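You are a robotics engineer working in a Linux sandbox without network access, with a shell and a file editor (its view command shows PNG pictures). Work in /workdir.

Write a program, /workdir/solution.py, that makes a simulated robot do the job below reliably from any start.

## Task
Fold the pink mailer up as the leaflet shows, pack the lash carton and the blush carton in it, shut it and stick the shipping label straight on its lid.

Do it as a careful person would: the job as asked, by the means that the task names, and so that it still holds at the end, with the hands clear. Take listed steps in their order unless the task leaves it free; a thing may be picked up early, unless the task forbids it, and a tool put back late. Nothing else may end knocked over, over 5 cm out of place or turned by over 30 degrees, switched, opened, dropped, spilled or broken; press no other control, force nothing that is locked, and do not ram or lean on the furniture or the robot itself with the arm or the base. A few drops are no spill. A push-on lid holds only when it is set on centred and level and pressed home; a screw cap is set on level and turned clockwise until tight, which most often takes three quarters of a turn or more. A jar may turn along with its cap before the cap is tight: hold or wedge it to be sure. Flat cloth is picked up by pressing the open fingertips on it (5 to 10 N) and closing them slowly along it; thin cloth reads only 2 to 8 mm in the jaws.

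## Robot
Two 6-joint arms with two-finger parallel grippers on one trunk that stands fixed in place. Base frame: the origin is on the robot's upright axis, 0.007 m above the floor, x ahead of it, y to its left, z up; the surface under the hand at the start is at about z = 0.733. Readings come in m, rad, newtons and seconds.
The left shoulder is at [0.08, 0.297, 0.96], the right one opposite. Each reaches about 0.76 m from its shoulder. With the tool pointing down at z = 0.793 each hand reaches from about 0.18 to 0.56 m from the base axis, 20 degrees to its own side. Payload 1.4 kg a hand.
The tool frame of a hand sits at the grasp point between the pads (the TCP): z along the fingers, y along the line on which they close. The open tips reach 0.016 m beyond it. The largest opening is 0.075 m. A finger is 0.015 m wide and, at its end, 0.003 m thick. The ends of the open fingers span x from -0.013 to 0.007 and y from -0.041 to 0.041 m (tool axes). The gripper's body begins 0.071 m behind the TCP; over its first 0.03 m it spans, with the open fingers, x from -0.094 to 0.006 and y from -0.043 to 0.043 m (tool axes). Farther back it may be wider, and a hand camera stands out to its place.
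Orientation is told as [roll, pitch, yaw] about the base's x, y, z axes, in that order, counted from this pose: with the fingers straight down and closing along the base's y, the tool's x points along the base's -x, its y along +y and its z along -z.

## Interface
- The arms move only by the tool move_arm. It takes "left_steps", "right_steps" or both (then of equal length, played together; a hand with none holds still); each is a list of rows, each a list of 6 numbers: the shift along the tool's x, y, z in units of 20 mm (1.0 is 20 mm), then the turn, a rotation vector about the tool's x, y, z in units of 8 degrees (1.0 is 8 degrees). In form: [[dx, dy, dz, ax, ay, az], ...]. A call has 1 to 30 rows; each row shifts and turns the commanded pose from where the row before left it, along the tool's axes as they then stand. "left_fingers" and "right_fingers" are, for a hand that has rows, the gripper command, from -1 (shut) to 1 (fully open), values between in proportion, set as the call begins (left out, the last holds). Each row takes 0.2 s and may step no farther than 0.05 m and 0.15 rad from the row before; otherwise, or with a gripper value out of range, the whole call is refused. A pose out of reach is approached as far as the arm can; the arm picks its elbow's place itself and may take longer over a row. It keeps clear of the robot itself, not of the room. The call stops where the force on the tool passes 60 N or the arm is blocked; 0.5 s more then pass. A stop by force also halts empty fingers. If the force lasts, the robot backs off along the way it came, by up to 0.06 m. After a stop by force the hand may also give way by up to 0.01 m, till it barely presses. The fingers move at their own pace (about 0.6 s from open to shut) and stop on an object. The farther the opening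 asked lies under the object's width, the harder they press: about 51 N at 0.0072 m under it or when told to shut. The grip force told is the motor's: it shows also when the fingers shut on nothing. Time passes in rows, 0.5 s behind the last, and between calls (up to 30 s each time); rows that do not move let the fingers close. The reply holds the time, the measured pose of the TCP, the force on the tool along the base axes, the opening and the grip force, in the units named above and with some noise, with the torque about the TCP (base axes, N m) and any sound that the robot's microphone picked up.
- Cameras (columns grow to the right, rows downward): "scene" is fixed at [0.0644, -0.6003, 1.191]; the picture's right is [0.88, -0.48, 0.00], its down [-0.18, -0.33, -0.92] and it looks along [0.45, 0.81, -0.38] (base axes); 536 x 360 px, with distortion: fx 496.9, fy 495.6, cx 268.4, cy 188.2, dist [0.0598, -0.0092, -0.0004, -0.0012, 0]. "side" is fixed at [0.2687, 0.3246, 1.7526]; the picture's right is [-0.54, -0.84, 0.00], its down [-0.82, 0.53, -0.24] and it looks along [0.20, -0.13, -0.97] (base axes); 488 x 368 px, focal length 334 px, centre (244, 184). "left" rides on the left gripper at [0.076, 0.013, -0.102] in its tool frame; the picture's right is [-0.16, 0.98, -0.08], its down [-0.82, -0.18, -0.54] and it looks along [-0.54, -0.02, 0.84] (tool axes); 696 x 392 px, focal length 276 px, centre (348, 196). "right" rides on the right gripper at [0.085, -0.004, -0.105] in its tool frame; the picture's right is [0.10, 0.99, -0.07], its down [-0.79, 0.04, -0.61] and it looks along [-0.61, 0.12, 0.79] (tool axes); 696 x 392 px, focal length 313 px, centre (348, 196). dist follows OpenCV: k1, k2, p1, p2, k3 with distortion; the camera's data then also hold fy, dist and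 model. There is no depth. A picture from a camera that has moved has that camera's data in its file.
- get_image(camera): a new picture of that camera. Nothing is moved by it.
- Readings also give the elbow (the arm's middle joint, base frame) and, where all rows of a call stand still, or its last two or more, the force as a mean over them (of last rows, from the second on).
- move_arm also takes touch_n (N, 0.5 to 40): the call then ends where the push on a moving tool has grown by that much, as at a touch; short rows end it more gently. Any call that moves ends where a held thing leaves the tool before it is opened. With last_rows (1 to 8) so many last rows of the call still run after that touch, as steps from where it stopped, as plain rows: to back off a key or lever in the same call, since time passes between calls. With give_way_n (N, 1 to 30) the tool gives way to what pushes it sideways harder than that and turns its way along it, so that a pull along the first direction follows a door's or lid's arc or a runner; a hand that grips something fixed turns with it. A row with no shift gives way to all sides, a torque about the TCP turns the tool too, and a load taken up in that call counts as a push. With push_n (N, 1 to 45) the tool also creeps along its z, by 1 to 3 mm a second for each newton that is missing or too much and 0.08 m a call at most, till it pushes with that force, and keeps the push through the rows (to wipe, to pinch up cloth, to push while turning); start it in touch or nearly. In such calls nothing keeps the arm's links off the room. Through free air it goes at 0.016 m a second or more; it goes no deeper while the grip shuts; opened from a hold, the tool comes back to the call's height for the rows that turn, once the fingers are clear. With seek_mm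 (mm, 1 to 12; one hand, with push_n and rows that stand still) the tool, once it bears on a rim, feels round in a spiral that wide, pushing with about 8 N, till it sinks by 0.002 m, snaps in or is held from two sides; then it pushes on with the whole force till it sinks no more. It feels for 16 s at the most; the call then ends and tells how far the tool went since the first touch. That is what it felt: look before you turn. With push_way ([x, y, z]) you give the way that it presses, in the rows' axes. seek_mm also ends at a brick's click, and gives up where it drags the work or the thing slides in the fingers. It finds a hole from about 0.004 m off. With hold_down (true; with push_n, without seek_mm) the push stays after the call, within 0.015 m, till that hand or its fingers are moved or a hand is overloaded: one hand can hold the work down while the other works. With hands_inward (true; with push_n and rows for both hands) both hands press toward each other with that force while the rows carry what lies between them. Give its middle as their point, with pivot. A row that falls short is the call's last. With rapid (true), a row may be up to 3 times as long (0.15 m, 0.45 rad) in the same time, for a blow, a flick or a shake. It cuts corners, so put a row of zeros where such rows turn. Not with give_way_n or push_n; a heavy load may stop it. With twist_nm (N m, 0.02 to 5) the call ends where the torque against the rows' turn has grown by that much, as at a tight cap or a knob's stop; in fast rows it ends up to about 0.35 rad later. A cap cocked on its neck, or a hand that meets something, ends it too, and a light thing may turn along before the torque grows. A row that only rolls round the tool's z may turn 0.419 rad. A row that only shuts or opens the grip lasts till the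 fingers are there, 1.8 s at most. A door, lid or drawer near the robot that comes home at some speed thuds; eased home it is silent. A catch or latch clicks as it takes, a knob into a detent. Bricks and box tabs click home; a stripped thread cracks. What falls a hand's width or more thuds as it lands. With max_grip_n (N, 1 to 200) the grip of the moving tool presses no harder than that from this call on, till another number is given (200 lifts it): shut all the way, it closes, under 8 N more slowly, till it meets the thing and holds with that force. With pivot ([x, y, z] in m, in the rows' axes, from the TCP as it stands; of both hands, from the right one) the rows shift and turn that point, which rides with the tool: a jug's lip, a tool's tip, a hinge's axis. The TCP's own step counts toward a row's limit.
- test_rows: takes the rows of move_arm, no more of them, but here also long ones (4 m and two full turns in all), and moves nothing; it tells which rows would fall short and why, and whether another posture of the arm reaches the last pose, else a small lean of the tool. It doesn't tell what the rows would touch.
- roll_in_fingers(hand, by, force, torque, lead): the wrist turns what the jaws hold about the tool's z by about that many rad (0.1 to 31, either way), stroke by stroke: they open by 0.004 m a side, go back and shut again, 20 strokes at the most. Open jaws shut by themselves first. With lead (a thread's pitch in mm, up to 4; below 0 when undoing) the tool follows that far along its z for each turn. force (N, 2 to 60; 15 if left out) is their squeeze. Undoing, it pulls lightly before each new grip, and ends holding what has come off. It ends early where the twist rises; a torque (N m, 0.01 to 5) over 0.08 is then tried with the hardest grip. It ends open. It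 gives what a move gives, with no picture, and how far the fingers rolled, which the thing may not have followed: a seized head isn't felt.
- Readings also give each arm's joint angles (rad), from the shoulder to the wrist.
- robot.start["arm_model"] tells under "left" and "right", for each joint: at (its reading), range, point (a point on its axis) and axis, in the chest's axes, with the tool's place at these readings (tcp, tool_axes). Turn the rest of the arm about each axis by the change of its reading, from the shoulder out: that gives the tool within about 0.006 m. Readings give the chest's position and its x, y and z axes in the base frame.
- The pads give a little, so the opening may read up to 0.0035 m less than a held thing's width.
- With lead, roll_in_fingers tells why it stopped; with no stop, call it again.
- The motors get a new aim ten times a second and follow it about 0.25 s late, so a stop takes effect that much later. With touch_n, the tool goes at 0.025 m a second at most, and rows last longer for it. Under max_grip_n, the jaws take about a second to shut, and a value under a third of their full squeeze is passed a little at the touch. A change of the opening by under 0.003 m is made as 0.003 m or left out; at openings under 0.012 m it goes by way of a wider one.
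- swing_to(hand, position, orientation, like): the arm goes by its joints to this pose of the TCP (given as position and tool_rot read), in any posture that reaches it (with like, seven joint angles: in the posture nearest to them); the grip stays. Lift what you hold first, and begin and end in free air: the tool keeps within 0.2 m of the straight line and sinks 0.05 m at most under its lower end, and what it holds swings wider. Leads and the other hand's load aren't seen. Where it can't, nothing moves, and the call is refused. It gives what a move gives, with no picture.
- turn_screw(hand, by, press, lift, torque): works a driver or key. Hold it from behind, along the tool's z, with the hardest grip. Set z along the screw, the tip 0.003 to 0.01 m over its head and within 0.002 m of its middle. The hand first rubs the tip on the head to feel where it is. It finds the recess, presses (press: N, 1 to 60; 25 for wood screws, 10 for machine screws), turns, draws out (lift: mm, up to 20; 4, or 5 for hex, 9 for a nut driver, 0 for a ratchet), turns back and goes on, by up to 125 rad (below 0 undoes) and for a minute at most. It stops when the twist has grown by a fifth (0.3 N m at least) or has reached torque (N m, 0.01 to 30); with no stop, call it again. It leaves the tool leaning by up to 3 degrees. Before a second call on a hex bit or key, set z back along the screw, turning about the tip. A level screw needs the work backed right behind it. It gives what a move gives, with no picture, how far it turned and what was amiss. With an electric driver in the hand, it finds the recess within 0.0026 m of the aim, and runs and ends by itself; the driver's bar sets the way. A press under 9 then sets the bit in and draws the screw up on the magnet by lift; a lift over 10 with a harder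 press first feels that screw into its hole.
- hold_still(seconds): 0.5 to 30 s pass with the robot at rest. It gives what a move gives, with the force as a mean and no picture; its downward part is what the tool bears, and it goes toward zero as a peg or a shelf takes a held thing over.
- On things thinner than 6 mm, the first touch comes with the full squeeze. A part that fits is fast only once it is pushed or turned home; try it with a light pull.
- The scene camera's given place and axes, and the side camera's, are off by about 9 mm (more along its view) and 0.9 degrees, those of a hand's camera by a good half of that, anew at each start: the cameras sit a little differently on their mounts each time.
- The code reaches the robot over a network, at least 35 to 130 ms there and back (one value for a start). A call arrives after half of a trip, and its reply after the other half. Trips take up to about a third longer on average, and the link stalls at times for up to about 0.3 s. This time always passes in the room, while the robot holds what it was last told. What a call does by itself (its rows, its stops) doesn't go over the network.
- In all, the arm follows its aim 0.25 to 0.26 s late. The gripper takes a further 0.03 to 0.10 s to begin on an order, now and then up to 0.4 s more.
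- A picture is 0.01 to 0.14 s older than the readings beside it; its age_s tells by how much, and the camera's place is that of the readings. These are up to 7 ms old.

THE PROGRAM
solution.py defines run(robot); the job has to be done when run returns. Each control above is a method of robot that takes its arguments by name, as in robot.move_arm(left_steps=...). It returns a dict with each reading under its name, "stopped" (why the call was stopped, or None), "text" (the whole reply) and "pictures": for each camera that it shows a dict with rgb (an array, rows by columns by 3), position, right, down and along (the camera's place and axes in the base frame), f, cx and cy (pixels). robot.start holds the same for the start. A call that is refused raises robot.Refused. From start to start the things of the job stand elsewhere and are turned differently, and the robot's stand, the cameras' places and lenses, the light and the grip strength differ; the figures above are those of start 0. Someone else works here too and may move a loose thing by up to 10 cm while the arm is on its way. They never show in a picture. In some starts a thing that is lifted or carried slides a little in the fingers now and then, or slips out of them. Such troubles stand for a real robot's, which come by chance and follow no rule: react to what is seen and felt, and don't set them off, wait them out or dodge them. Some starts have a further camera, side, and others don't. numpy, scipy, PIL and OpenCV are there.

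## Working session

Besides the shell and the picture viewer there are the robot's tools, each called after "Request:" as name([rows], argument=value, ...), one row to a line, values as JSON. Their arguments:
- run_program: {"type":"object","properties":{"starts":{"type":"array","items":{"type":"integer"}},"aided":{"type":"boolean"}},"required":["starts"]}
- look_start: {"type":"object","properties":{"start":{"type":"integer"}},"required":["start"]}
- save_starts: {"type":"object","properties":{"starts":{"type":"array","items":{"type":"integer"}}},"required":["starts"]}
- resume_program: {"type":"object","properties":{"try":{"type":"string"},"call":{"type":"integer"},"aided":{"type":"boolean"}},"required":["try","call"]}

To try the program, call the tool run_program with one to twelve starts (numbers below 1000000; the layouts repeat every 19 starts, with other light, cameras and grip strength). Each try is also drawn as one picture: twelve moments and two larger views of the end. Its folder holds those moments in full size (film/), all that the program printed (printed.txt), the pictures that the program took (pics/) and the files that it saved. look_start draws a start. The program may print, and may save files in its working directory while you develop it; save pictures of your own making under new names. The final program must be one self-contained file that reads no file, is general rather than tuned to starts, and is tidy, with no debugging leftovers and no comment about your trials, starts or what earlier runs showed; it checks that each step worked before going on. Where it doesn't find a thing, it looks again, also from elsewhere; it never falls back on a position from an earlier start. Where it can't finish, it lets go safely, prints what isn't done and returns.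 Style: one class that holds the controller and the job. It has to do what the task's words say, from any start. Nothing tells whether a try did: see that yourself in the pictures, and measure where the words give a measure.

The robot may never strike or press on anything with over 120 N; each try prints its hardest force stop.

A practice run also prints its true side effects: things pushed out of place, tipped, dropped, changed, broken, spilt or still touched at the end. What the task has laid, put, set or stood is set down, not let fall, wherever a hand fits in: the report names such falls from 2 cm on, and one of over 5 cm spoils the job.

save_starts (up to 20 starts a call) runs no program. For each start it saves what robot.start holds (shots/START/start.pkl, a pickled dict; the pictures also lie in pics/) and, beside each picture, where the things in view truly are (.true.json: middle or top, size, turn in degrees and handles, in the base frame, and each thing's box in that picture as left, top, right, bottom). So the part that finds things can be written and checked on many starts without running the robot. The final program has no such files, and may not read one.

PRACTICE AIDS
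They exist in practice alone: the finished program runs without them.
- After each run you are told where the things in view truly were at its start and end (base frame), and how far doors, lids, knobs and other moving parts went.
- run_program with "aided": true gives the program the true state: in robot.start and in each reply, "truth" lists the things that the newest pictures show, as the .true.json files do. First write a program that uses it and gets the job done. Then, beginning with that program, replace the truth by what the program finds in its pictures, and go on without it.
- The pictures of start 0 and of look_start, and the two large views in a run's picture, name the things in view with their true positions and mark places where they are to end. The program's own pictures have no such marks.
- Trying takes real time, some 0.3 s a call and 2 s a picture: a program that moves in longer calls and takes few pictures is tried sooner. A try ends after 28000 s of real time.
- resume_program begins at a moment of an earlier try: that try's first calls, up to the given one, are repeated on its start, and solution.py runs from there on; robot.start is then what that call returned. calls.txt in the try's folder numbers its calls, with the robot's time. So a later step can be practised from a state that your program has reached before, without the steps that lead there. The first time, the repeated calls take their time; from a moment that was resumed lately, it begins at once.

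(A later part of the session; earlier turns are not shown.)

```bash
cd /workdir && python3 - <<'E'
s=open('src/e_fold.py').read()
a=s.index('        self.move(fingers={hand: 46}'); b=s.index('    def seat_side')
s=s[:a]+'''        for gap, z, press in ((48, 42, 6), (38, 30, 8), (28, 23, 8), (20, 20, 6)):
            self.move(fingers={hand: gap}, squeeze=200, **{hand: [astride(z, gap, press)]}); status(self, gap, hand)
        self.move(fingers={hand: 0}, squeeze=14, **{hand: [astride(22, 10)] * 3}); status(self, "soft", hand)
        self.move(fingers={hand: 0}, squeeze=200, **{hand: [astride(22, 10, 3)] * 2}); status(self, "hard", hand); snap(self, "f")
        self.move(fingers={hand: 40}, **{hand: [astride(24, 10)] * 2 + [astride(100, 10)]}); status(self, "off", hand)

'''+s[b:]
open('src/e_fold.py','w').write(s)
E
./m.sh lears n=9 k=1 nokeep=1 | sed -E 's/ r(be|fe|iw|ow|wt)=[0-9]+//g; s/box.*lfe=[0-9]*//' | cut -c1-200 | tail -n +8;  ./m.sh rears n=9 k=1 nokeep=1 | sed -E 's/box.*rfe=[0-9]*//' | cut -c1-200 | tail -n +9
```

```text
[8 170.1] 48 l[-79 -11 42] F[-4 -2 5] w48.0  liw=33 low=90 lwt=95 | L.tip>left_inner:7 L.pad>left_inner:5
[9 170.8] 38 l[-79 -14 26] F[2 2 5] w38.1  liw=50 low=88 lwt=96 | L.pad>left_inner:5 L.pad>left_outer:7
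[10 171.5] 28 l[-82 -16 19] F[3 1 6] w28.2  liw=61 low=89 lwt=98 | L.pad>left_outer:4 L.pad>left_inner:3
[11 172.2] 20 l[-85 -16 18] F[3 1 6] w21.6  liw=83 low=89 lwt=83 | L.pad>left_outer:11 L.pad>left_inner:23
[12 173.3] soft l[-89 -15 19] F[ 3 1 -2] w16.1  liw=99 low=89 lwt=73 | L.pad>left_outer:6 L.pad>left_inner:14
[13 174.2] hard l[-92 -16 18] F[2 1 1] w8.4  liw=111 low=90 lwt=69 | L.pad>left_outer:26 L.pad>left_inner:27
[14 175.7] off l[-95 -14 97] F[-0 -1 -2] w40.0  liw=110 low=89 lwt=67 | L.pad>left_outer:25 L.pad>left_inner:15
[15 175.7] seen  liw=110 low=89 lwt=67 | 
took 2 s
[9 109.8] 48 r[ 79 -11 38] F[ 6 -3 4] w48.0  riw=55 row=89 rwt=81 | R.tip>right_inner:7 R.pad>right_inner:4
[10 110.5] 38 r[ 83 -17 16] F[-3 3 4] w38.1  riw=77 row=88 rwt=81 | R.pad>right_inner:5 R.pad>right_outer:5
[11 111.2] 28 r[ 85 -20 9] F[-4 2 4] w28.1  riw=82 row=88 rwt=83 | R.pad>right_inner:10
[12 111.9] 20 r[ 86 -20 9] F[-7 4 3] w20.4  riw=95 row=89 rwt=75 | R.pad>right_inner:6 R.pad>right_outer:9
[13 113.0] soft r[ 93 -20 11] F[-5 2 -3] w8.4  riw=112 row=90 rwt=68 | R.pad>right_outer:13 R.pad>right_inner:13
[14 113.9] hard r[ 94 -21 9] F[-3 1 -0] w8.3  riw=113 row=90 rwt=67 | R.pad>right_outer:25 R.pad>right_inner:25
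[15 115.4] off r[ 94 -13 98] F[ 2 -2 -1] w40.0  riw=111 row=89 rwt=68 | R.pad>right_outer:23 R.pad>right_inner:17
[16 115.4] seen  riw=111 row=89 rwt=68 | 
took 3 s
```

```bash
cd /workdir && sed -i 's/((48, 42, 6), (38, 30, 8), (28, 23, 8), (20, 20, 6))/((48, 42, 6), (38, 31, 7), (28, 24, 6), (20, 22, 4))/' src/e_fold.py && ./build.sh dev/e10.py dev/chain.py
```

```text
(no output)
```

Request:
resume_program(try="008_start9", call=23, aided=true)

```text
start 9: the program ran to its end; ended at 135 s after 56 calls; force stops 0; side effects: order box lid is still touched; picture: runs/067_start9/film.png
truly, at the start (base frame, m): pink mailer middle [0.439, 0.037, 0.74], turned -90.0 degrees; lash carton middle [0.579, 0.375, 0.748], turned 176.0 degrees; pink mailer inside top [0.443, 0.037, 0.742], turned -90.0 degrees; blush carton middle [0.628, 0.262, 0.748], turned -131.0 degrees; shipping label middle [0.562, -0.211, 0.814], turned -124.0 degrees; pink mailer right front ear middle [0.353, -0.083, 0.74], turned to -0.0 degrees (shut 90.0, open 0.0); pink mailer right outer wall middle [0.44, -0.093, 0.74], turned to -0.0 degrees (shut 90.0, open 0.0); pink mailer right wall top middle [0.44, -0.128, 0.74], turned to 0.0 degrees (shut 90.0, open 0.0); pink mailer right inner wall middle [0.44, -0.162, 0.74], turned to 0.0 degrees (shut 90.0, open 0.0); pink mailer front wall middle [0.352, 0.037, 0.74], turned to 0.0 degrees (shut 90.0, open 0.0); pink mailer right back ear middle [0.526, -0.083, 0.74], turned to 0.0 degrees (shut 90.0, open 0.0); pink mailer back wall middle [0.528, 0.037, 0.74], turned to -0.0 degrees (shut 90.0, open 0.0); pink mailer left front ear middle [0.353, 0.157, 0.74], turned to -0.0 degrees (shut 90.0, open 0.0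); label feeder middle [0.596, -0.234, 0.776], turned -124.0 degrees; pink mailer left outer wall middle [0.439, 0.167, 0.74], turned to -0.0 degrees (shut 90.0, open 0.0); pink mailer right lid wing middle [0.614, -0.073, 0.74], turned to 0.0 degrees (shut 90.0, open 0.0)
truly, at the end (base frame, m): pink mailer middle [0.332, 0.213, 0.743], turned -108.0 degrees; lash carton middle [0.579, 0.375, 0.748], turned 176.0 degrees; pink mailer inside top [0.336, 0.212, 0.745], turned -108.0 degrees; blush carton middle [0.628, 0.262, 0.748], turned -131.0 degrees; shipping label middle [0.562, -0.211, 0.814], turned -124.0 degrees; pink mailer left lid wing middle [0.447, 0.29, 0.862], turned to 5.4 degrees (shut 90.0, open 0.0); pink mailer lid middle [0.416, 0.184, 0.859], turned to 21.6 degrees (shut 90.0, open 0.0); pink mailer tuck flap middle [0.422, 0.181, 0.942], turned to 0.2 degrees (shut 90.0, open 0.0); pink mailer right inner wall middle [0.272, 0.023, 0.741], turned to -0.0 degrees (shut 90.0, open 0.0); pink mailer right wall top middle [0.282, 0.056, 0.741], turned to -0.0 degrees (shut 90.0, open 0.0); pink mailer right back ear middle [0.356, 0.081, 0.777], turned to 19.0 degrees (shut 90.0, open 0.0); pink mailer left back ear middle [0.435, 0.306, 0.777], turned to -1.4 degrees (shut 90.0, open 0.0); pink mailer right outer wall middle [0.293, 0.089, 0.741], turned to 0.7 degrees (shut 90.0, open 0.0); pink mailer right lid wing middle [0.367, 0.106, 0.86], turned to 84.7 degrees (shut 90.0, open 0.0); pink mailer back wall middle [0.399, 0.191, 0.776], turned to 58.6 degrees (shut 90.0, open 0.0); pink mailer right front ear middle [0.23, 0.119, 0.763], turned to -1.5 degrees (shut 90.0, open 0.0)
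truly, parts that move: pink mailer right front ear turns from 90 (shut) to 0 (open) degrees: -0 at the start, -7 to -0 on the way, -1.5 at the end; pink mailer right outer wall turns from 90 (shut) to 0 (open) degrees: -0 at the start, -0.8 to 1.2 on the way, 0.7 at the end; pink mailer right wall top turns from 90 (shut) to 0 (open) degrees: 0 at the start, 0 to 0 on the way, -0 at the end; pink mailer right inner wall turns from 90 (shut) to 0 (open) degrees: 0 at the start, 0 to 0 on the way, -0 at the end; pink mailer front wall turns from 90 (shut) to 0 (open) degrees: 0 at the start, 0 to 140.1 on the way, 71.8 at the end; pink mailer right back ear turns from 90 (shut) to 0 (open) degrees: 0 at the start, 0 to 22.6 on the way, 19 at the end; pink mailer back wall turns from 90 (shut) to 0 (open) degrees: -0 at the start, -0 to 127.3 on the way, 58.6 at the end; pink mailer left front ear turns from 90 (shut) to 0 (open) degrees: -0 at the start, -0 to 45.7 on the way, 4 at the end
```

```bash
cd /workdir && ./last.sh | sed -E 's/ [lr][bf]e=(8[5-9]|9[0-4])//g' | tail -n +8 | cut -c1-170 | head -75
```

```text
[33 43.0] grip l[-113 -91 19] F[ 1 -1 2] w2.2 box[1 2 0] 0 lfe=41
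[34 45.6] 50 l[-115 -62 41] F[-0 -2 5] w2.1 box[0 3 0] -0 fw=51 lfe=42
[35 48.5] over l[-115 -63 41] F[-1 -1 4] w2.1 box[1 2 1] -1 fw=51 lfe=42
[37 51.0] pinch r[ 47 -73 22] F[0 0 2] w2.2 box[1 2 1] -1 fw=50 lfe=42
[38 52.6] off l[-146 -57 73] F[ 2 -1 -2] w26.2 box[0 3 1] -1 tilt1 fw=49 lfe=23
== state 38 front
[39 55.5] by l[-176 108 38] F[ 2 -4 2] w71.5 box[ 3 -54 117] -1 tilt26 fw=22 lfe=23
[40 57.0] in l[-75 115 34] F[ 0 3 -0] w71.5 box[ 3 -54 117] -0 tilt26 fw=22 lfe=23
[41 58.4] swung l[-85 152 124] F[-0 -4 0] w68.7 r[ 49 -109 131] F[ 1 -2 1] w2.1 box[ -0 -39 103] -0 tilt4 bw=6 fw=50 lfe=23 llw=11 l=4
[42 60.0] swung l[-91 157 125] F[-0 2 -2] w27.3 r[ 46 -90 96] F[ 1 -3 0] w2.2 box[ -2 -23 78] -0 tilt8 bw=7 fw=73 llw=13 l=4
[43 61.2] swung l[-93 138 156] F[-2 8 -2] w8.8 r[ 44 -68 60] F[ 3 -3 1] w2.2 box[ -4 -11 59] -0 tilt28 bw=6 fw=104 llw=19 l=3
[44 62.6] swung l[-95 76 209] F[-1 4 -1] w8.7 r[ 43 -58 50] F[ 1 -3 1] w2.1 box[ -6 -17 67] -0 tilt51 bw=6 fw=128 llw=16 l=3
[45 63.8] swung l[-99 13 238] F[-0 4 -2] w8.8 r[ 37 -62 48] F[ 1 0 -2] w2.2 box[-11 -29 74] 2 tilt65 bw=11 fw=133 llw=12 l=4
[46 65.0] swung l[-100 -39 250] F[-2 5 1] w8.8 r[ 37 -68 47] F[-1 -0 2] w2.2 box[-12 -43 78] 2 tilt76 bw=13 fw=136 llw=8 l=5
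[47 66.0] lid l[-101 -37 251] F[-1 4 -1] w2.2 r[ 37 -68 46] F[ 1 -1 -1] w2.2 box[-12 -45 78] 2 tilt78 bw=12 fw=137 llw=10
[48 73.6] held l[-101 -37 251] F[-0 3 0] w2.2 box[-12 -46 78] 2 tilt79 bw=10 fw=138 llw=10 l=3 rfe=-5
[49 75.0] crease l[-101  1 238] F[-1 5 0] w2.2 r[ 41 -58 51] F[ 4 -7 0] w2.2 box[-10 -27 72] 4 tilt57 bw=27 fw=140 llw=8 l=8 rfe=-7
[50 76.9] down l[-95 60 120] F[-0 -3 2] w2.2 r[ 46 -65 28] F[ 2 -4 0] w2.1 box[-5 -7 2] 2 tilt1 bw=78 fw=86 llw=10 l=9
[52 81.1] off r[198 -11 151] F[ 2 -4 -0] w30.1 box[ -4 -11 1] 3 bw=73 lfe=4 llw=9 l=10
[53 83.5] over l[-93 -30 93] F[1 0 6] w2.2 box[ -2 -12 4] -0 tilt2 bw=127 fw=82 lfe=4 llw=10 l=5
[55 91.3] back l[-96 76 121] F[ 2 -6 1] w2.2 box[-3 1 2] 3 tilt1 bw=77 lfe=4 llw=8
[56 91.3] seen box[-3 1 2] 3 tilt1 bw=77 lfe=4 llw=8
== state 56 back
[58 92.4] seen box[1 0 0] 3 bw=73 llw=6
[59 93.9] deep l[-72 93 129] F[-1 -7 0] w30.2 box[ 0 -1 0] 3 bw=70 llw=6 BENT{'l': 6}
[63 100.2] hold l[-70 79 133] F[-1 6 10] w2.1 box[-7 5 1] -0 bw=81 fw=82 lfe=4 llw=5 BENT{'l': 6}
[64 100.2] seen box[-7 5 1] -0 bw=81 fw=82 lfe=4 llw=5
== state 64 poseR
[65 103.1] at r[135 85 31] F[ 3 -10 2] w0.0 box[ 0 -0 1] -4 bw=81 llw=5
[66 107.5] 90 r[97 16 34] F[-2 1 -2] w0.0 box[-22 -19 2] -4 tilt2 bw=62 llw=5 l=23 rbe=23 rlw=95
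[67 109.4] 140 r[67 45 36] F[ 7 -9 0] w0.0 box[-20 -21 6] -3 tilt5 bw=59 llw=5 l=30 rbe=23 rlw=169
[68 112.9] off r[127 34 44] F[-1 2 -0] w0.0 box[-21 -24 7] -4 tilt6 bw=58 llw=5 l=32 rbe=17 rlw=88
[70 117.8] at r[134 -75 26] F[ 5 -3 1] w0.0 box[-21 -24 7] -4 tilt6 bw=58 llw=5 l=32 rbe=19 rlw=88
[71 120.5] 90 r[ 80 -30 37] F[ 4 -7 2] w0.0 box[-14 -57 26] -5 tilt27 bw=58 llw=5 l=47 rbe=19 rlw=109
[72 122.1] 140 r[ 60 -55 29] F[ 1 -1 1] w0.0 box[-15 -59 24] -5 tilt24 bw=54 fw=82 llw=5 l=49 rbe=19 rlw=129
[73 123.8] off r[129 -32 38] F[-3 6 -2] w0.0 box[-16 -60 24] -5 tilt24 bw=54 llw=5 l=49 rbe=19 rlw=88
[76 130.2] upright r[ 70 -96 84] F[ 0 1 -2] w0.0 box[-17 -72 17] -5 tilt16 fw=72 llw=5 l=47 rbe=19 rlw=88
[77 130.2] seen box[-17 -72 17] -5 tilt17 fw=72 llw=5 l=47 rbe=19 rlw=88
== state 77 rears
[78 132.6] hold l[-75 46 120] F[ 4 -2 6] w2.1 box[ 2 -42 6] 8 tilt6 bw=59 llw=5 l=32 rbe=19 rlw=87 BENT{'l': 9}
   ! 79 135.1 ["right hand out of reach, approached as far as the arm can: row 9 (row 9: the arm would meet the robot's body; short by 0.006 m and 0.052 rad)"]
send:425 <move:405 <roll_side:778 <<lambda>:914 <experiment:930 RuntimeError('a move fell short (out of reach)')
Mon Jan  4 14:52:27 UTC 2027
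```

```bash
cd /workdir && cat > t22.py <<'E'
from opt import *
def point(j,keys,angle,wall,gap=4,radius=39,y=83):
    lean,heading,camera=(np.interp(angle,(0,55,95,140),v) for v in zip(*keys)); f=folded({'back':wall,'left back ear':angle})['left back ear']
    return j.near('right',carry(f,(-95-radius,y,-gap)),slant(lean,heading),slant(90,camera))
K=((48,3,-88),(53,50,-90),(41,42,-152),(37,20,-166))
B=BX(420,170,-2); j=J(B)
if __name__=='__main__':
  for wall,lid in((84,2),(78,2),(72,2),(72,-8),(66,-4)):
    print(wall,lid); show([(B,{'right':point(j,K,a,wall)},{'front':83,'back':wall,'lid':lid,'right back ear':a},{'right':('right back ear',)}) for a in(0,20,40,55,70,82,95,118,140)],5)
E
python3 t22.py; python3 - <<'E'
import glob; print(sorted(glob.glob('/workdir/runs/067_start9/film/*')))
E
```

```text
84 2
  r slider>lid -1@8, r slider>right wing 1@5, r finger>right wing 2@4, r j5>tuck 4@8, r slider>right front ear 17@6
78 2
  r slider>lid 10@8, r finger>right wing 11@4, r slider>right wing 13@8, r j5>tuck 18@8, r slider>right front ear 22@6
72 2
  r finger>right wing 16@1, r slider>right wing 20@8, r slider>lid 22@8, r slider>right front ear 27@6, r cam>right front ear 29@3
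72 -8
  r finger>right wing 15@0, r slider>right wing 25@8, r slider>right front ear 27@6, r cam>right front ear 29@3, r finger>back 32@8
66 -4
  r finger>right wing 15@0, r cam>right front ear 26@3, r slider>right wing 30@8, r slider>right front ear 32@6, r finger>back 34@8
['/workdir/runs/067_start9/film/00_0s.png', '/workdir/runs/067_start9/film/01_12s.png', '/workdir/runs/067_start9/film/02_25s.png', '/workdir/runs/067_start9/film/03_32s.png', '/workdir/runs/067_start9/film/04_43s.png', '/workdir/runs/067_start9/film/05_55s.png', '/workdir/runs/067_start9/film/06_74s.png', '/workdir/runs/067_start9/film/07_89s.png', '/workdir/runs/067_start9/film/08_100s.png', '/workdir/runs/067_start9/film/09_108s.png', '/workdir/runs/067_start9/film/10_122s.png', '/workdir/runs/067_start9/film/11_135s.png']
```

View /workdir/runs/067_start9/film.png

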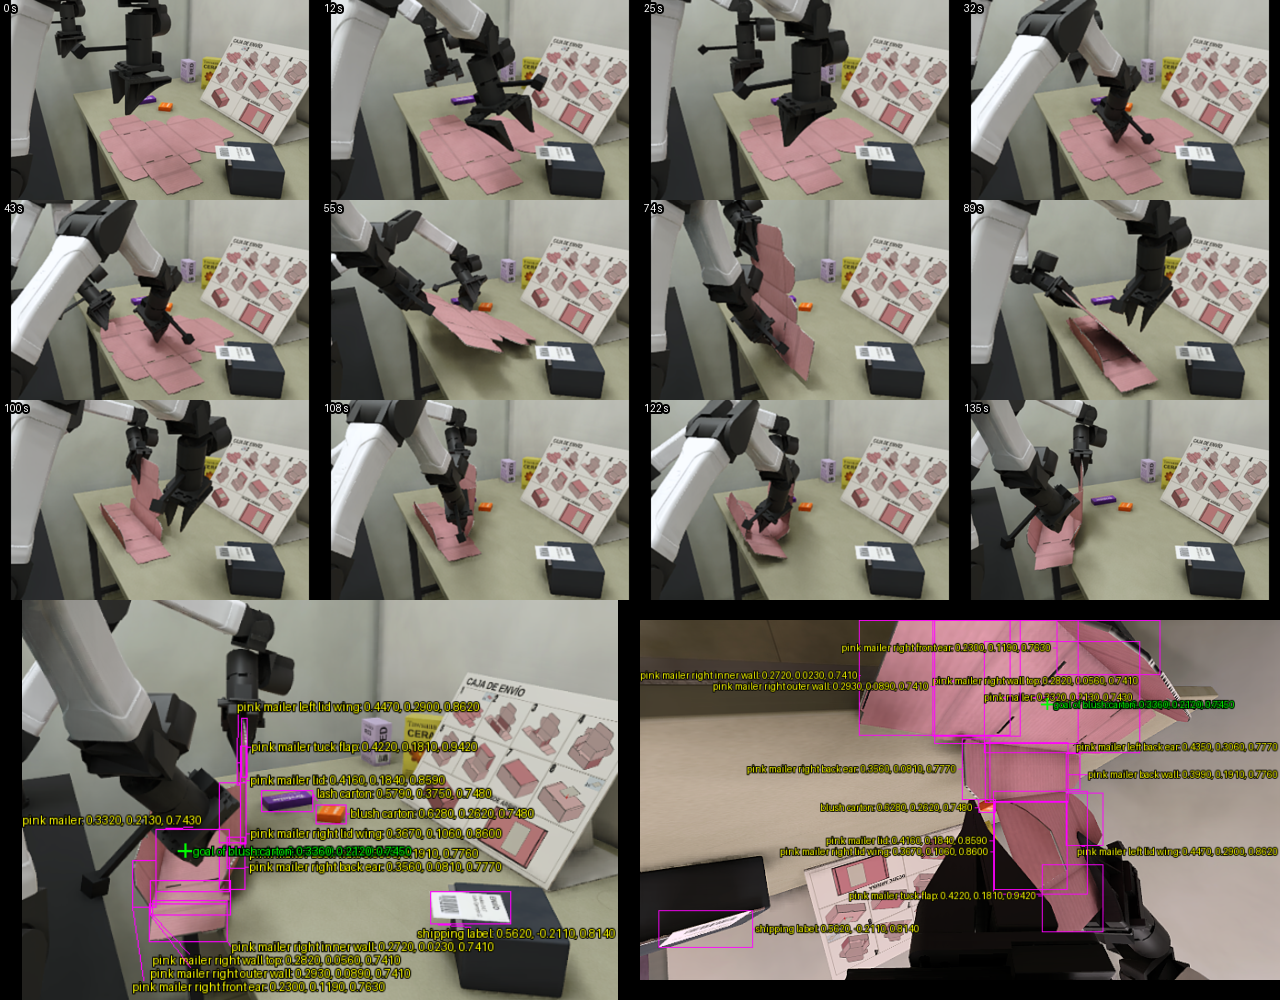

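```bash
cd /workdir && python3 - <<'E'
s=open('dev/e10.py').read()
s=s.replace("j.box=j.gauge@true_box(j.robot.T)","j.box=j.gauge@true_box(j.robot.fresh)").replace("j.on_lid_corner('left',78,press=12.5)","j.on_lid_corner('left',72,-3,12.5)")
s=s.replace("('left',87,press=12.5)","('left',86,3,12.5,1.5)").replace("('left',90,press=12.5)","('left',89,3,12.5,1.5)")
open('dev/e10.py','w').write(s)
s=open('src/e_fold.py').read()
s=s.replace("wall, lid=4, press=0, back=0):","wall, lid=0, press=0, pull=0, back=0):").replace("(0, -press / 6, -press)","(0, -pull, -press)")
s=s.replace("(78, 53, 50, -90), (77, 41, 42, -152), (64, 37, 20, -166)","(73, 53, 50, -90), (73, 41, 42, -152), (69, 37, 20, -166)")
open('src/e_fold.py','w').write(s)
E
./m.sh back n=9 k=4 | ./f.sh "seen|hold|140|at"
```

```text
[2 61.8] seen  bw=75 fw=79 lfe=15 | 
[7 68.1] hold l[-70 106 133] F[ 2 -7 11] w2.7 box[15 29 -0] 8 bw=71 fw=79 lfe=15 l=10 BENT{'l': 13} | 
[8 68.1] seen box[15 29 -0] 8 bw=71 fw=79 lfe=15 l=10 | 
[9 70.4] at r[134 87 23] F[ 2 -11 1] w0.0  bw=70 fw=79 lfe=15 l=11 BENT{'l': 13, 'r': 5} | 
[11 76.2] 140 r[74 45 38] F[ 7 -11 3] w0.0 box[-0 -0 1] -0 tilt1 bw=69 fw=78 lfe=15 l=13 rbe=140 BENT{'l': 13} | 
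[14 84.1] at r[136 -76 26] F[ 3 -2 1] w0.0  bw=68 fw=78 lfe=15 l=13 rbe=81 BENT{'l': 13} | 
[16 88.1] 140 r[ 74 -40 27] F[ 6 -3 2] w0.0 box[-1 -0 -0] -1 bw=67 fw=76 lfe=16 l=15 rbe=81 rfe=140 BENT{'l': 13} | 
[21 95.5] seen box[-1 -0 -0] -1 bw=67 fw=83 lfe=16 l=15 rbe=81 rfe=79 | 
[22 97.4] hold l[-72 63 137] F[-1 5 14] w2.6 box[ 0 -2 -0] -0 bw=83 fw=83 lfe=16 l=6 rbe=81 rfe=79 BENT{'l': 6} | 
[24 102.4] at r[209 -4 32] F[ 3 5 -2] w0.0 box[-14 -4 14] -0 tilt10 bw=75 fw=82 lfe=16 l=3 rbe=80 rfe=78 riw=5 row=10 rwt=6 | 
[37 115.4] seen box[-3 -8 -0] 1 bw=81 fw=81 lfe=16 l=7 rbe=81 rfe=79 riw=65 row=51 rwt=44 | 
[38 117.1] hold l[-73 57 137] F[-1 5 14] w2.6  bw=86 fw=81 lfe=16 l=6 rbe=81 rfe=79 riw=65 row=50 rwt=44 | 
[39 120.6] at r[ 48 -57 47] F[-1 1 2] w30.0  bw=87 fw=81 lfe=16 l=6 rbe=81 rfe=79 riw=69 row=45 rwt=46 | R.fin>right_inner:1
[45 126.7] seen box[ 1 0 -0] 1 bw=91 fw=84 lfe=16 rbe=82 rfe=75 riw=65 row=34 rwt=44 | 
took 8 s
```

```bash
cd /workdir && grep -n get_image runs/067_start9/calls.txt | tail -5
```

```text
25:25 27.0 s get_image
56:56 91.4 s get_image
58:58 92.5 s get_image
64:64 100.3 s get_image
77:77 130.3 s get_image
```

```bash
cd /workdir && ls && cat src/e_fold.py
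```

```text
__pycache__
build.sh
des.py
dev
dry.py
f.sh
feas.py
geo.py
kin_t.py
last.sh
lib.py
m.sh
mont.py
opt.py
pics
rep.py
runs
shots
solution.py
src
st
start0
t1.py
t10.py
t11.py
t12.py
t13.py
t14.py
t15.py
t16.py
t17.py
t18.py
t19.py
t2.py
t20.py
t21.py
t22.py
t3.py
t4.py
t5.py
t6.py
t7.py
t8.py
t9.py
tab.py
v
    # ---------------------------------------------------------------- path points on the mailer

    def near(self, hand, place, along, camera=(0, -1, 0), push=(0, 0, 0), pad=(0, 0, 0), on=BASE, at=None):
        """A path point in the mailer's frame, given for the left hand and mirrored for the right.

        pad leads from place to the middle of the jaws; on is a panel's frame that carries it all along.
        """
        mirror = np.diag([SIDE[hand], 1, 1])
        flip = mirror @ on[:3, :3]
        rot = aimed(flip @ along, flip @ camera)
        shift = rot[:, 1] * np.sign(rot[:, 1] @ flip @ pad) * np.linalg.norm(pad)
        return spot(self.box, mirror @ carry(on, place) + shift, rot, mirror @ push, None if at is None else mirror @ at)

    def place_of(self, hand):
        """Where a hand's fingertips are in the mailer's frame, mirrored for the right hand."""
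        return carry(invert(self.box), self.tip(hand)[:3, 3]) * [SIDE[hand], 1, 1]

    def shifted(self, hand, by):
        """The path point, without a push, that lies by so much (mailer's axes, mirrored) from the hand's goal."""
        return pose(self.box[:3, :3] @ (np.array([SIDE[hand], 1, 1]) * by)) @ self.goal[hand][0], SLACK

    def rise(self, hand, height=110):
        """Path points that take the load off a hand and raise it clear of the walls."""
        return [self.shifted(hand, (0, 0, 0)), self.shifted(hand, (0, -10, max(0, height - self.place_of(hand)[2])))]

    def stand_by(self, hand):
        return self.near(hand, (-200, -10, 150), slant(20, 25), slant(90, -120))

    def hold_down(self, hand, x, y, along, camera, force=24, height=45):
        """Presses the mailer on the table with shut fingers."""
        point = lambda z, push=0: self.near(hand, (x, y, z), along, camera, (0, 0, -push))
        rise = [self.shifted(hand, (0, 0, z)) for z in (0, max(0, height - self.place_of(hand)[2]))]
        self.move(fingers={hand: 0}, speed=200, **{hand: rise + [point(height), point(8), point(4), point(4, force)]})

    def let_go(self, hand, back=(0, 0, 100), width=None):
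        """Takes the load off a hand, opens it to width and draws it back."""
        self.move(fingers=None if width is None else {hand: width},
                  **{hand: [self.shifted(hand, by) for by in ((0, 0, 0), (0, 0, 0), back)]})

    def grip(self, hand, force=200):
        """Shuts the jaws where they are; gives the width of what they hold."""
        self.move(fingers={hand: 0}, squeeze=force, **{hand: [self.goal[hand]] * (2 if force > 50 else 4)})
        return self.opening(hand)

    # ---------------------------------------------------------------- folding the tray

    def by_edge(self, hand, crease, y, pitch=0.0):
        """Gives a function for path points on arcs about the crease of a side panel that lies flat."""
        def arc(radius, angle, lean, inward=0, lift=0, pad=0, z=0):
            c, s = np.cos(angle * DEG), np.sin(angle * DEG)
            return self.near(hand, (crease - radius * c, y, z + radius * s), slant(lean, 0) + [0, pitch, 0], pad=(pad, 0, 0),
                             push=(inward * c + lift * s, 0, lift * c - inward * s))
        return arc

    def prise(self, hand, arc, length, top=46):
        """Bends a flat side panel up by its cut edge, so that it stays ajar; tells whether the finger held on."""
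        self.move(fingers={hand: 0}, speed=200, **{hand: [arc(length + 8, 0, 3, z=z) for z in (60, 8)]})
        path = [arc(length + 8, 0, 3, 0, -4)] * 2 + [arc(length + 4, 0, 3, 3, -4), arc(length, 0, 3, 6, -4), arc(length, 0, 3, 5.5, -1)]
        path += [arc(length, a, 3 - 0.4 * a, 5.5, 1.6 * min(1, a / 13)) for a in np.array([0, 0.1, 0.25, 0.5, 0.75, 1]) * top]
        self.move(speed=100, **{hand: path})
        held = np.linalg.norm(self.tip(hand)[:3, 3] - path[-1][0][:3, 3]) < 14
        status(self, f"V {held}", hand)
        self.move(fingers={hand: 0}, **{hand: [arc(length + 2, top - 6, -10), arc(length + 20, top - 16, 5)]})
        return held

    def pinch(self, hand, arc, length, depth=26):
        """Gets a finger under a panel that is ajar and pinches it."""
        self.move(fingers={hand: 30}, **{hand: [arc(length + 20, 16, 35, pad=15), arc(length + 12, 0, 48, pad=15, z=10)]})
        status(self, "before", hand)
        self.move(speed=60, **{hand: [arc(length - 10, 0, 48, 1, 0, 15, z=9)]})
        status(self, "in", hand)
        self.move(speed=80, **{hand: [arc(length - 14, 28, 48, 2, 1, 15), arc(length - depth, 42, 48, 1, 1, 15)]})
        status(self, "under", hand)
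        self.move(fingers={hand: 0}, squeeze=200, speed=40, **{hand: [arc(length - depth, 42, 48)]})
        status(self, "grip", hand)
        return self.opening(hand) > 1

    def on_front_wall(self, hand, angle, push=(0, 0, 0), back=0, lift=0, x=-45, lean=30, draw=1 / 3):
        """The path point at which a hand has the front wall between its jaws."""
        along = slant(90, 90 - lean)
        return self.near(hand, (x, -82.5, CARD / 2) - back * along, along, (-1, 0, 0), push,
                         on=pose((0, -lift * draw, lift)) @ folded({"front": angle})["front"])

    def on_lid(self, hand, angle, push=(0, 0, 0), depth=17, lift=0, tilt=0, dip=28, rake=0, gap=0, wall=None, at=None):
        """The path point at which a hand has the lid's wing between its jaws, the floor tilted about its front edge."""
        wall = angle if wall is None else wall
        frame = pose((0, -56.5 - lift / 3, lift), turn(0, tilt * DEG)) @ pose((0, 56.5, 0))
        frame = frame @ folded({"back": wall - tilt, "lid": angle - wall})["lid"]
        along = turn(1, rake * DEG) @ slant(90, -dip)
        return self.near(hand, (-96, 184, CARD / 2) + depth * along, along, (0, -1, 0), push, (0, 0, gap / 2), frame, at)

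    def raise_front_wall(self):
        """Pulls the front wall up by its left ear and takes it over with the right hand."""
        self.hold_down("right", 0, 26, slant(32, 2), slant(90, -192), 25); status(self, "hold", "right")
        for _ in range(4):
            if self.prise("left", self.by_edge("left", -95, -82), 52):
                if self.pinch("left", self.by_edge("left", -95, -90, 0.45), 52):
                    break
        else:
            raise RuntimeError("no ear")
        place = self.place_of("left")

        def on_ear(angle, push, back=0):
            along = unit(slant(48, 0) + [0, 0.45, 0])
            return self.near("left", place - back * along, along, push=push, on=folded({"front": angle})["front"])

        self.move(left=[on_ear(15, (0, 0.5, 2)), on_ear(32, (0, 1, 1.5)), on_ear(52, (0, 1, 1)), on_ear(52, (0, 0, -3))]); status(self, 50, "left")
        self.move(fingers={"right": 34}, speed=200, right=self.rise("right", 80) + [self.on_front_wall("right", 56, back=66)]); status(self, "over", "left")
        self.move(speed=100, right=[self.on_front_wall("right", 50, back=55), self.on_front_wall("right", 50)]); snap(self, "f")
        self.grip("right"); status(self, "pinch", "right")
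        self.move(fingers={"left": 26}, left=[on_ear(50, (0, 0, 0), back) for back in (0, 0, 0, 50)]); status(self, "off", "left")

    def raise_back_wall(self):
        """Swings the blank up by its lid, which creases the front wall; then takes the lid and creases the back wall."""
        lid = lambda *a, **k: self.on_lid("left", *a, **k)
        wall = lambda *a, **k: self.on_front_wall("right", *a, **k)
        low = lambda x, y, z: self.near("left", (x, y, z), slant(53, 12), pad=(0, 0, 36))
        self.move(fingers={"left": 72}, speed=200, right=[wall(angle, lift=z) for angle, z in ((45, 0), (42, 60), (48, 150))],
                  left=[self.shifted("left", (-20, 0, 40)), low(-200, 120, 70), low(-195, 105, 7)]); status(self, "by", "left"); snap(self, "b")
        self.move(speed=100, left=[low(-96, 116, 7)]); status(self, "in", "left"); snap(self, "b")
        stages = ((55, 110, -6, 0, 1.0, -18, 27, 66), (66, 70, 8, 15, 1.2, -14, 27, 24), (78, 30, 28, 35, 1.4, -4, 27, 6), (80, 15, 50, 58, 1.4, 12, 22, 6),
                  (70, 15, 68, 76, 1.4, 22, 15, 6), (62, 15, 80, 90, 1.6, 30, 11, 6))
        pulls = [stage[4] * slant(180 + stage[3], 90) for stage in stages]
        for (front, lift, tilt, angle, _, dip, rake, gap), pull in zip(stages, pulls):
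            self.move(fingers={"left": gap + 3}, left=[lid(angle, pull, 0, lift, tilt, dip, rake, gap)], right=[wall(front, -pull, lift=lift)]); status(self, "swung", "left", "right"); angle==58 and snap(self, "b",.8,(0,20,110))
        self.grip("left"); status(self, "lid", "left", "right")
        self.note(self.robot.hold_still(seconds=7)); status(self, "held", "left")
        depth = self.place_of("left")[0] + 96 + self.place_of("right")[0] + 45
        wing = lambda angle, pull, press, lift=0, tilt=0: lid(angle, (0, -pull, -press), depth, lift, tilt, 30, 11)
        self.move(left=[wing(90, 3, 1, 15, 78), wing(90, 3, 2, 15, 62)], right=[wall(66, (0, 3, 1), lift=15), wall(86, (0, 3, 2), lift=15)]); status(self, "crease", "left", "right")
        self.move(left=[wing(90, 3, 4, 12, 45), wing(90, 3, 4, 8, 22), wing(88, 2, 4)],
                  right=[wall(angle, (0, pull, up), lift=z) for angle, pull, up, z in ((80, 3, 4, 12), (80, 3, 3, 8), (84, 1.5, -1, 0))]); status(self, "down", "left", "right"); snap(self, "l")
        self.move(left=[wing(84, 0.5, 7)], right=[wall(84)])
        self.move(fingers={"right": 30}, right=[wall(84, back=back) for back in (0, 0, 60)] + [self.stand_by("right")]); status(self, "off", "right")
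        self.move(left=[wing(100, 1, 8), wing(115, 1, 7), wing(132, 0.5, 6)]); status(self, "over", "left"); snap(self, "f")
        self.note(self.robot.hold_still(seconds=5))
        self.move(left=[wing(120, 0, 3), wing(100, 0, 2), wing(80, 0, 1)]); status(self, "back", "left")

    def on_lid_corner(self, hand, wall, lid=0, press=0, pull=0, back=0):
        along = slant(90, -45)
        return self.near(hand, (-72, 190, CARD / 2) - back * along, along, (0, -1, 0), (0, -pull, -press),
                         on=folded({"back": wall, "lid": lid})["lid"], at=(-25, 56, 120))

    def hold_lid(self, hand):
        self.move(fingers={hand: 30}, **{hand: [self.shifted(hand, (0, 0, 0))] * 2})
        relocate(self)
        self.move(**{hand: [self.on_lid_corner(hand, self.angles["back"], self.angles["lid"], back=back) for back in (30, 0)]}); status(self, "deep", hand)
        self.grip(hand)
        self.move(**{hand: [self.on_lid_corner(hand, 78, press=1)]})

    def bear_down(self, hand, point):
        """Sets the mailer down lightly, so that it comes to rest unstrained, and then presses it on the table."""
        self.move(**{hand: [(point[0], point[1] / 8)] * 3 + [point]}); status(self, "hold", hand)

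    def carry_box(self, hand, target):
        up = self.shifted(hand, (0, 0, 50))
        self.move(**{hand: [up, (target @ invert(self.box) @ up[0], SLACK)]})
        self.box = target

    def fold_ear(self, hand, wall):
        way, name = 1 if wall == "back" else -1, f"left {wall} ear"
        keys = ((self.angles[wall], 48, 3, -88), (73, 53, 50, -90), (73, 41, 42, -152), (69, 37, 20, -166)) if way > 0 else (
            (self.angles[wall], 32, 35, -150), (90, 32, 28, -135), (86, 32, 15, -125), (72, 32, 5, -120))

        def point(angle, pull=0, gap=4, up=0, radius=39):
            tilt, lean, heading, camera = (np.interp(angle, (0, 55, 95, 140), values) for values in zip(*keys))
            frame = folded({wall: tilt, name: angle})[name]
            return self.near(hand, carry(frame, (-95 - radius, way * (81 + 2 * way), -gap)) + [0, 0, up], slant(lean, heading), slant(90, camera), frame[:3, :3] @ [pull / 4, 0, pull])
        self.move(fingers={hand: 0}, speed=200, **{hand: [point(0, 0, 5, 60, 90), point(0, 0, 19 + 5 * way, 6, 72), point(0, 0, 19 + 5 * way, 4)]}); status(self, "at", hand)
        self.move(speed=100, **{hand: [point(a, 2.5) for a in (15, 35, 55, 75, 95)]}); status(self, 90, hand)
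        self.move(speed=100, **{hand: [point(120, 2.5)] + [point(150, 2.5)] * 3}); status(self, 140, hand); snap(self, "t")
        self.move(**{hand: [point(125, 1), point(100, up=8), point(75, up=14), point(60, gap=14, up=16)]}); status(self, "off", hand)
        self.let_go(hand, (-70, 0, 30))

    def on_strip(self, hand, outer, ridge, radius, lean, pull=0, gap=0, z=-3, pitch=0.55):
        frame = folded({"left outer": outer, "left top": ridge / 2, "left inner": ridge / 2})["left inner"]
        return self.near(hand, carry(frame, (-168 - radius, -12, z)), slant(lean, 0) + [0, pitch, 0], push=frame[:3, :3] @ [0, 0, pull], pad=(-gap / 2, 0, 0))

    def right_front_wall(self, hand):
        """Pushes the front wall upright."""
        point = lambda y, z, push=0: self.near(hand, (-70, y, z), slant(35, 60), slant(90, -150), (0, push, 0))
        self.move(speed=200, **{hand: [point(-100, 90), point(-95, 50)]})
        self.move(speed=80, **{hand: [point(-60, 50, 2), point(-56, 50, 3), point(-56, 50, 3), point(-80, 50), point(-95, 90)]}); status(self, "upright", hand)

    def roll_side(self, hand):
        point = lambda *a: self.on_strip(hand, *a)
        other = OTHER[hand]
        hold, up = self.goal[other], self.shifted(other, (0, 0, 36))
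        under = lambda x, z: self.near(hand, (x, 0, z), slant(50, 0) + [0, 0.4, 0])
        self.move(fingers={hand: 0}, speed=200, **{hand: [under(-250, 90), under(-255, 9)], other: [up]}); status(self, "lifted", other); snap(self, "F")
        self.move(**{hand: [under(-205, 9), point(22, 0, 35, 52, 0.3)]}); status(self, "at", hand)
        self.move(**{hand: [point(30, 4, 35, 48, 1.5)], other: [(hold[0], hold[1] / 8)] * 4 + [hold]}); status(self, "down", hand, other); snap(self, "f")
        self.move(**{hand: [point(a, 4, 35, 60 - a / 2.2, 1.5) for a in (40, 55, 70, 90)]}); status(self, "up", hand); snap(self, "f")
        self.move(fingers={hand: 64}, **{hand: [point(90, 12, 37, 18, 1.8, g) for g in (10, 37, 64)]}); status(self, "open", hand)
        self.move(**{hand: [point(90, a, 42, 18, 4, 64) for a in (30, 55)]}); status(self, 55, hand)
        self.move(fingers={hand: 58}, **{hand: [point(90, a, 38, 8, 4, 58) for a in (80, 105)]}); status(self, 105, hand); snap(self, "f")
        astride = lambda z, gap, press=0: self.near(hand, (-100 + gap / 2, -12, z), (0, 0.55, -1), push=(0, 0, -press))
        for gap, z, press in ((48, 42, 6), (38, 31, 7), (28, 24, 6), (20, 22, 4)):
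            self.move(fingers={hand: gap}, squeeze=200, **{hand: [astride(z, gap, press)]}); status(self, gap, hand)
        self.move(fingers={hand: 0}, squeeze=14, **{hand: [astride(22, 10)] * 3}); status(self, "soft", hand)
        self.move(fingers={hand: 0}, squeeze=200, **{hand: [astride(22, 10, 3)] * 2}); status(self, "hard", hand); snap(self, "f")
        self.move(fingers={hand: 40}, **{hand: [astride(24, 10)] * 2 + [astride(100, 10)]}); status(self, "off", hand)

    def seat_side(self, hand):
        """Presses a rolled side's ridge with one finger while the other holds the front wall upright."""
        point = lambda lift, push=0, press=0: self.on_front_wall(hand, 88, (-0.35 * press, push, -press), 0, lift, -52, 42, 0)
        self.move(fingers={hand: 30}, **{hand: [point(60), point(14)]}); status(self, "at", hand)
        self.move(fingers={hand: 7}, **{hand: [point(14, 3)] * 3}); status(self, "wall", hand)
        for press in (6, 15, 25):
            self.move(**{hand: [point(6, 4, press)] * 2}); status(self, press, hand)
        snap(self, "f")
        self.move(**{hand: [point(12)] * 2}); status(self, "off", hand)

    def press_ridge(self, hand):
        point = lambda z, press=0: self.near(hand, (-93, 0, z), slant(24, 0), (-1, 0, 0), (0, 0, -press))
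        self.move(fingers={hand: 30}, **{hand: [point(100), point(72)]})
        self.settle(hand)
        for press in (6, 15, 25):
            self.move(**{hand: [point(66, press)] * 2}); status(self, press, hand)
        self.move(**{hand: [point(68), point(110)]}); status(self, "off", hand)
```

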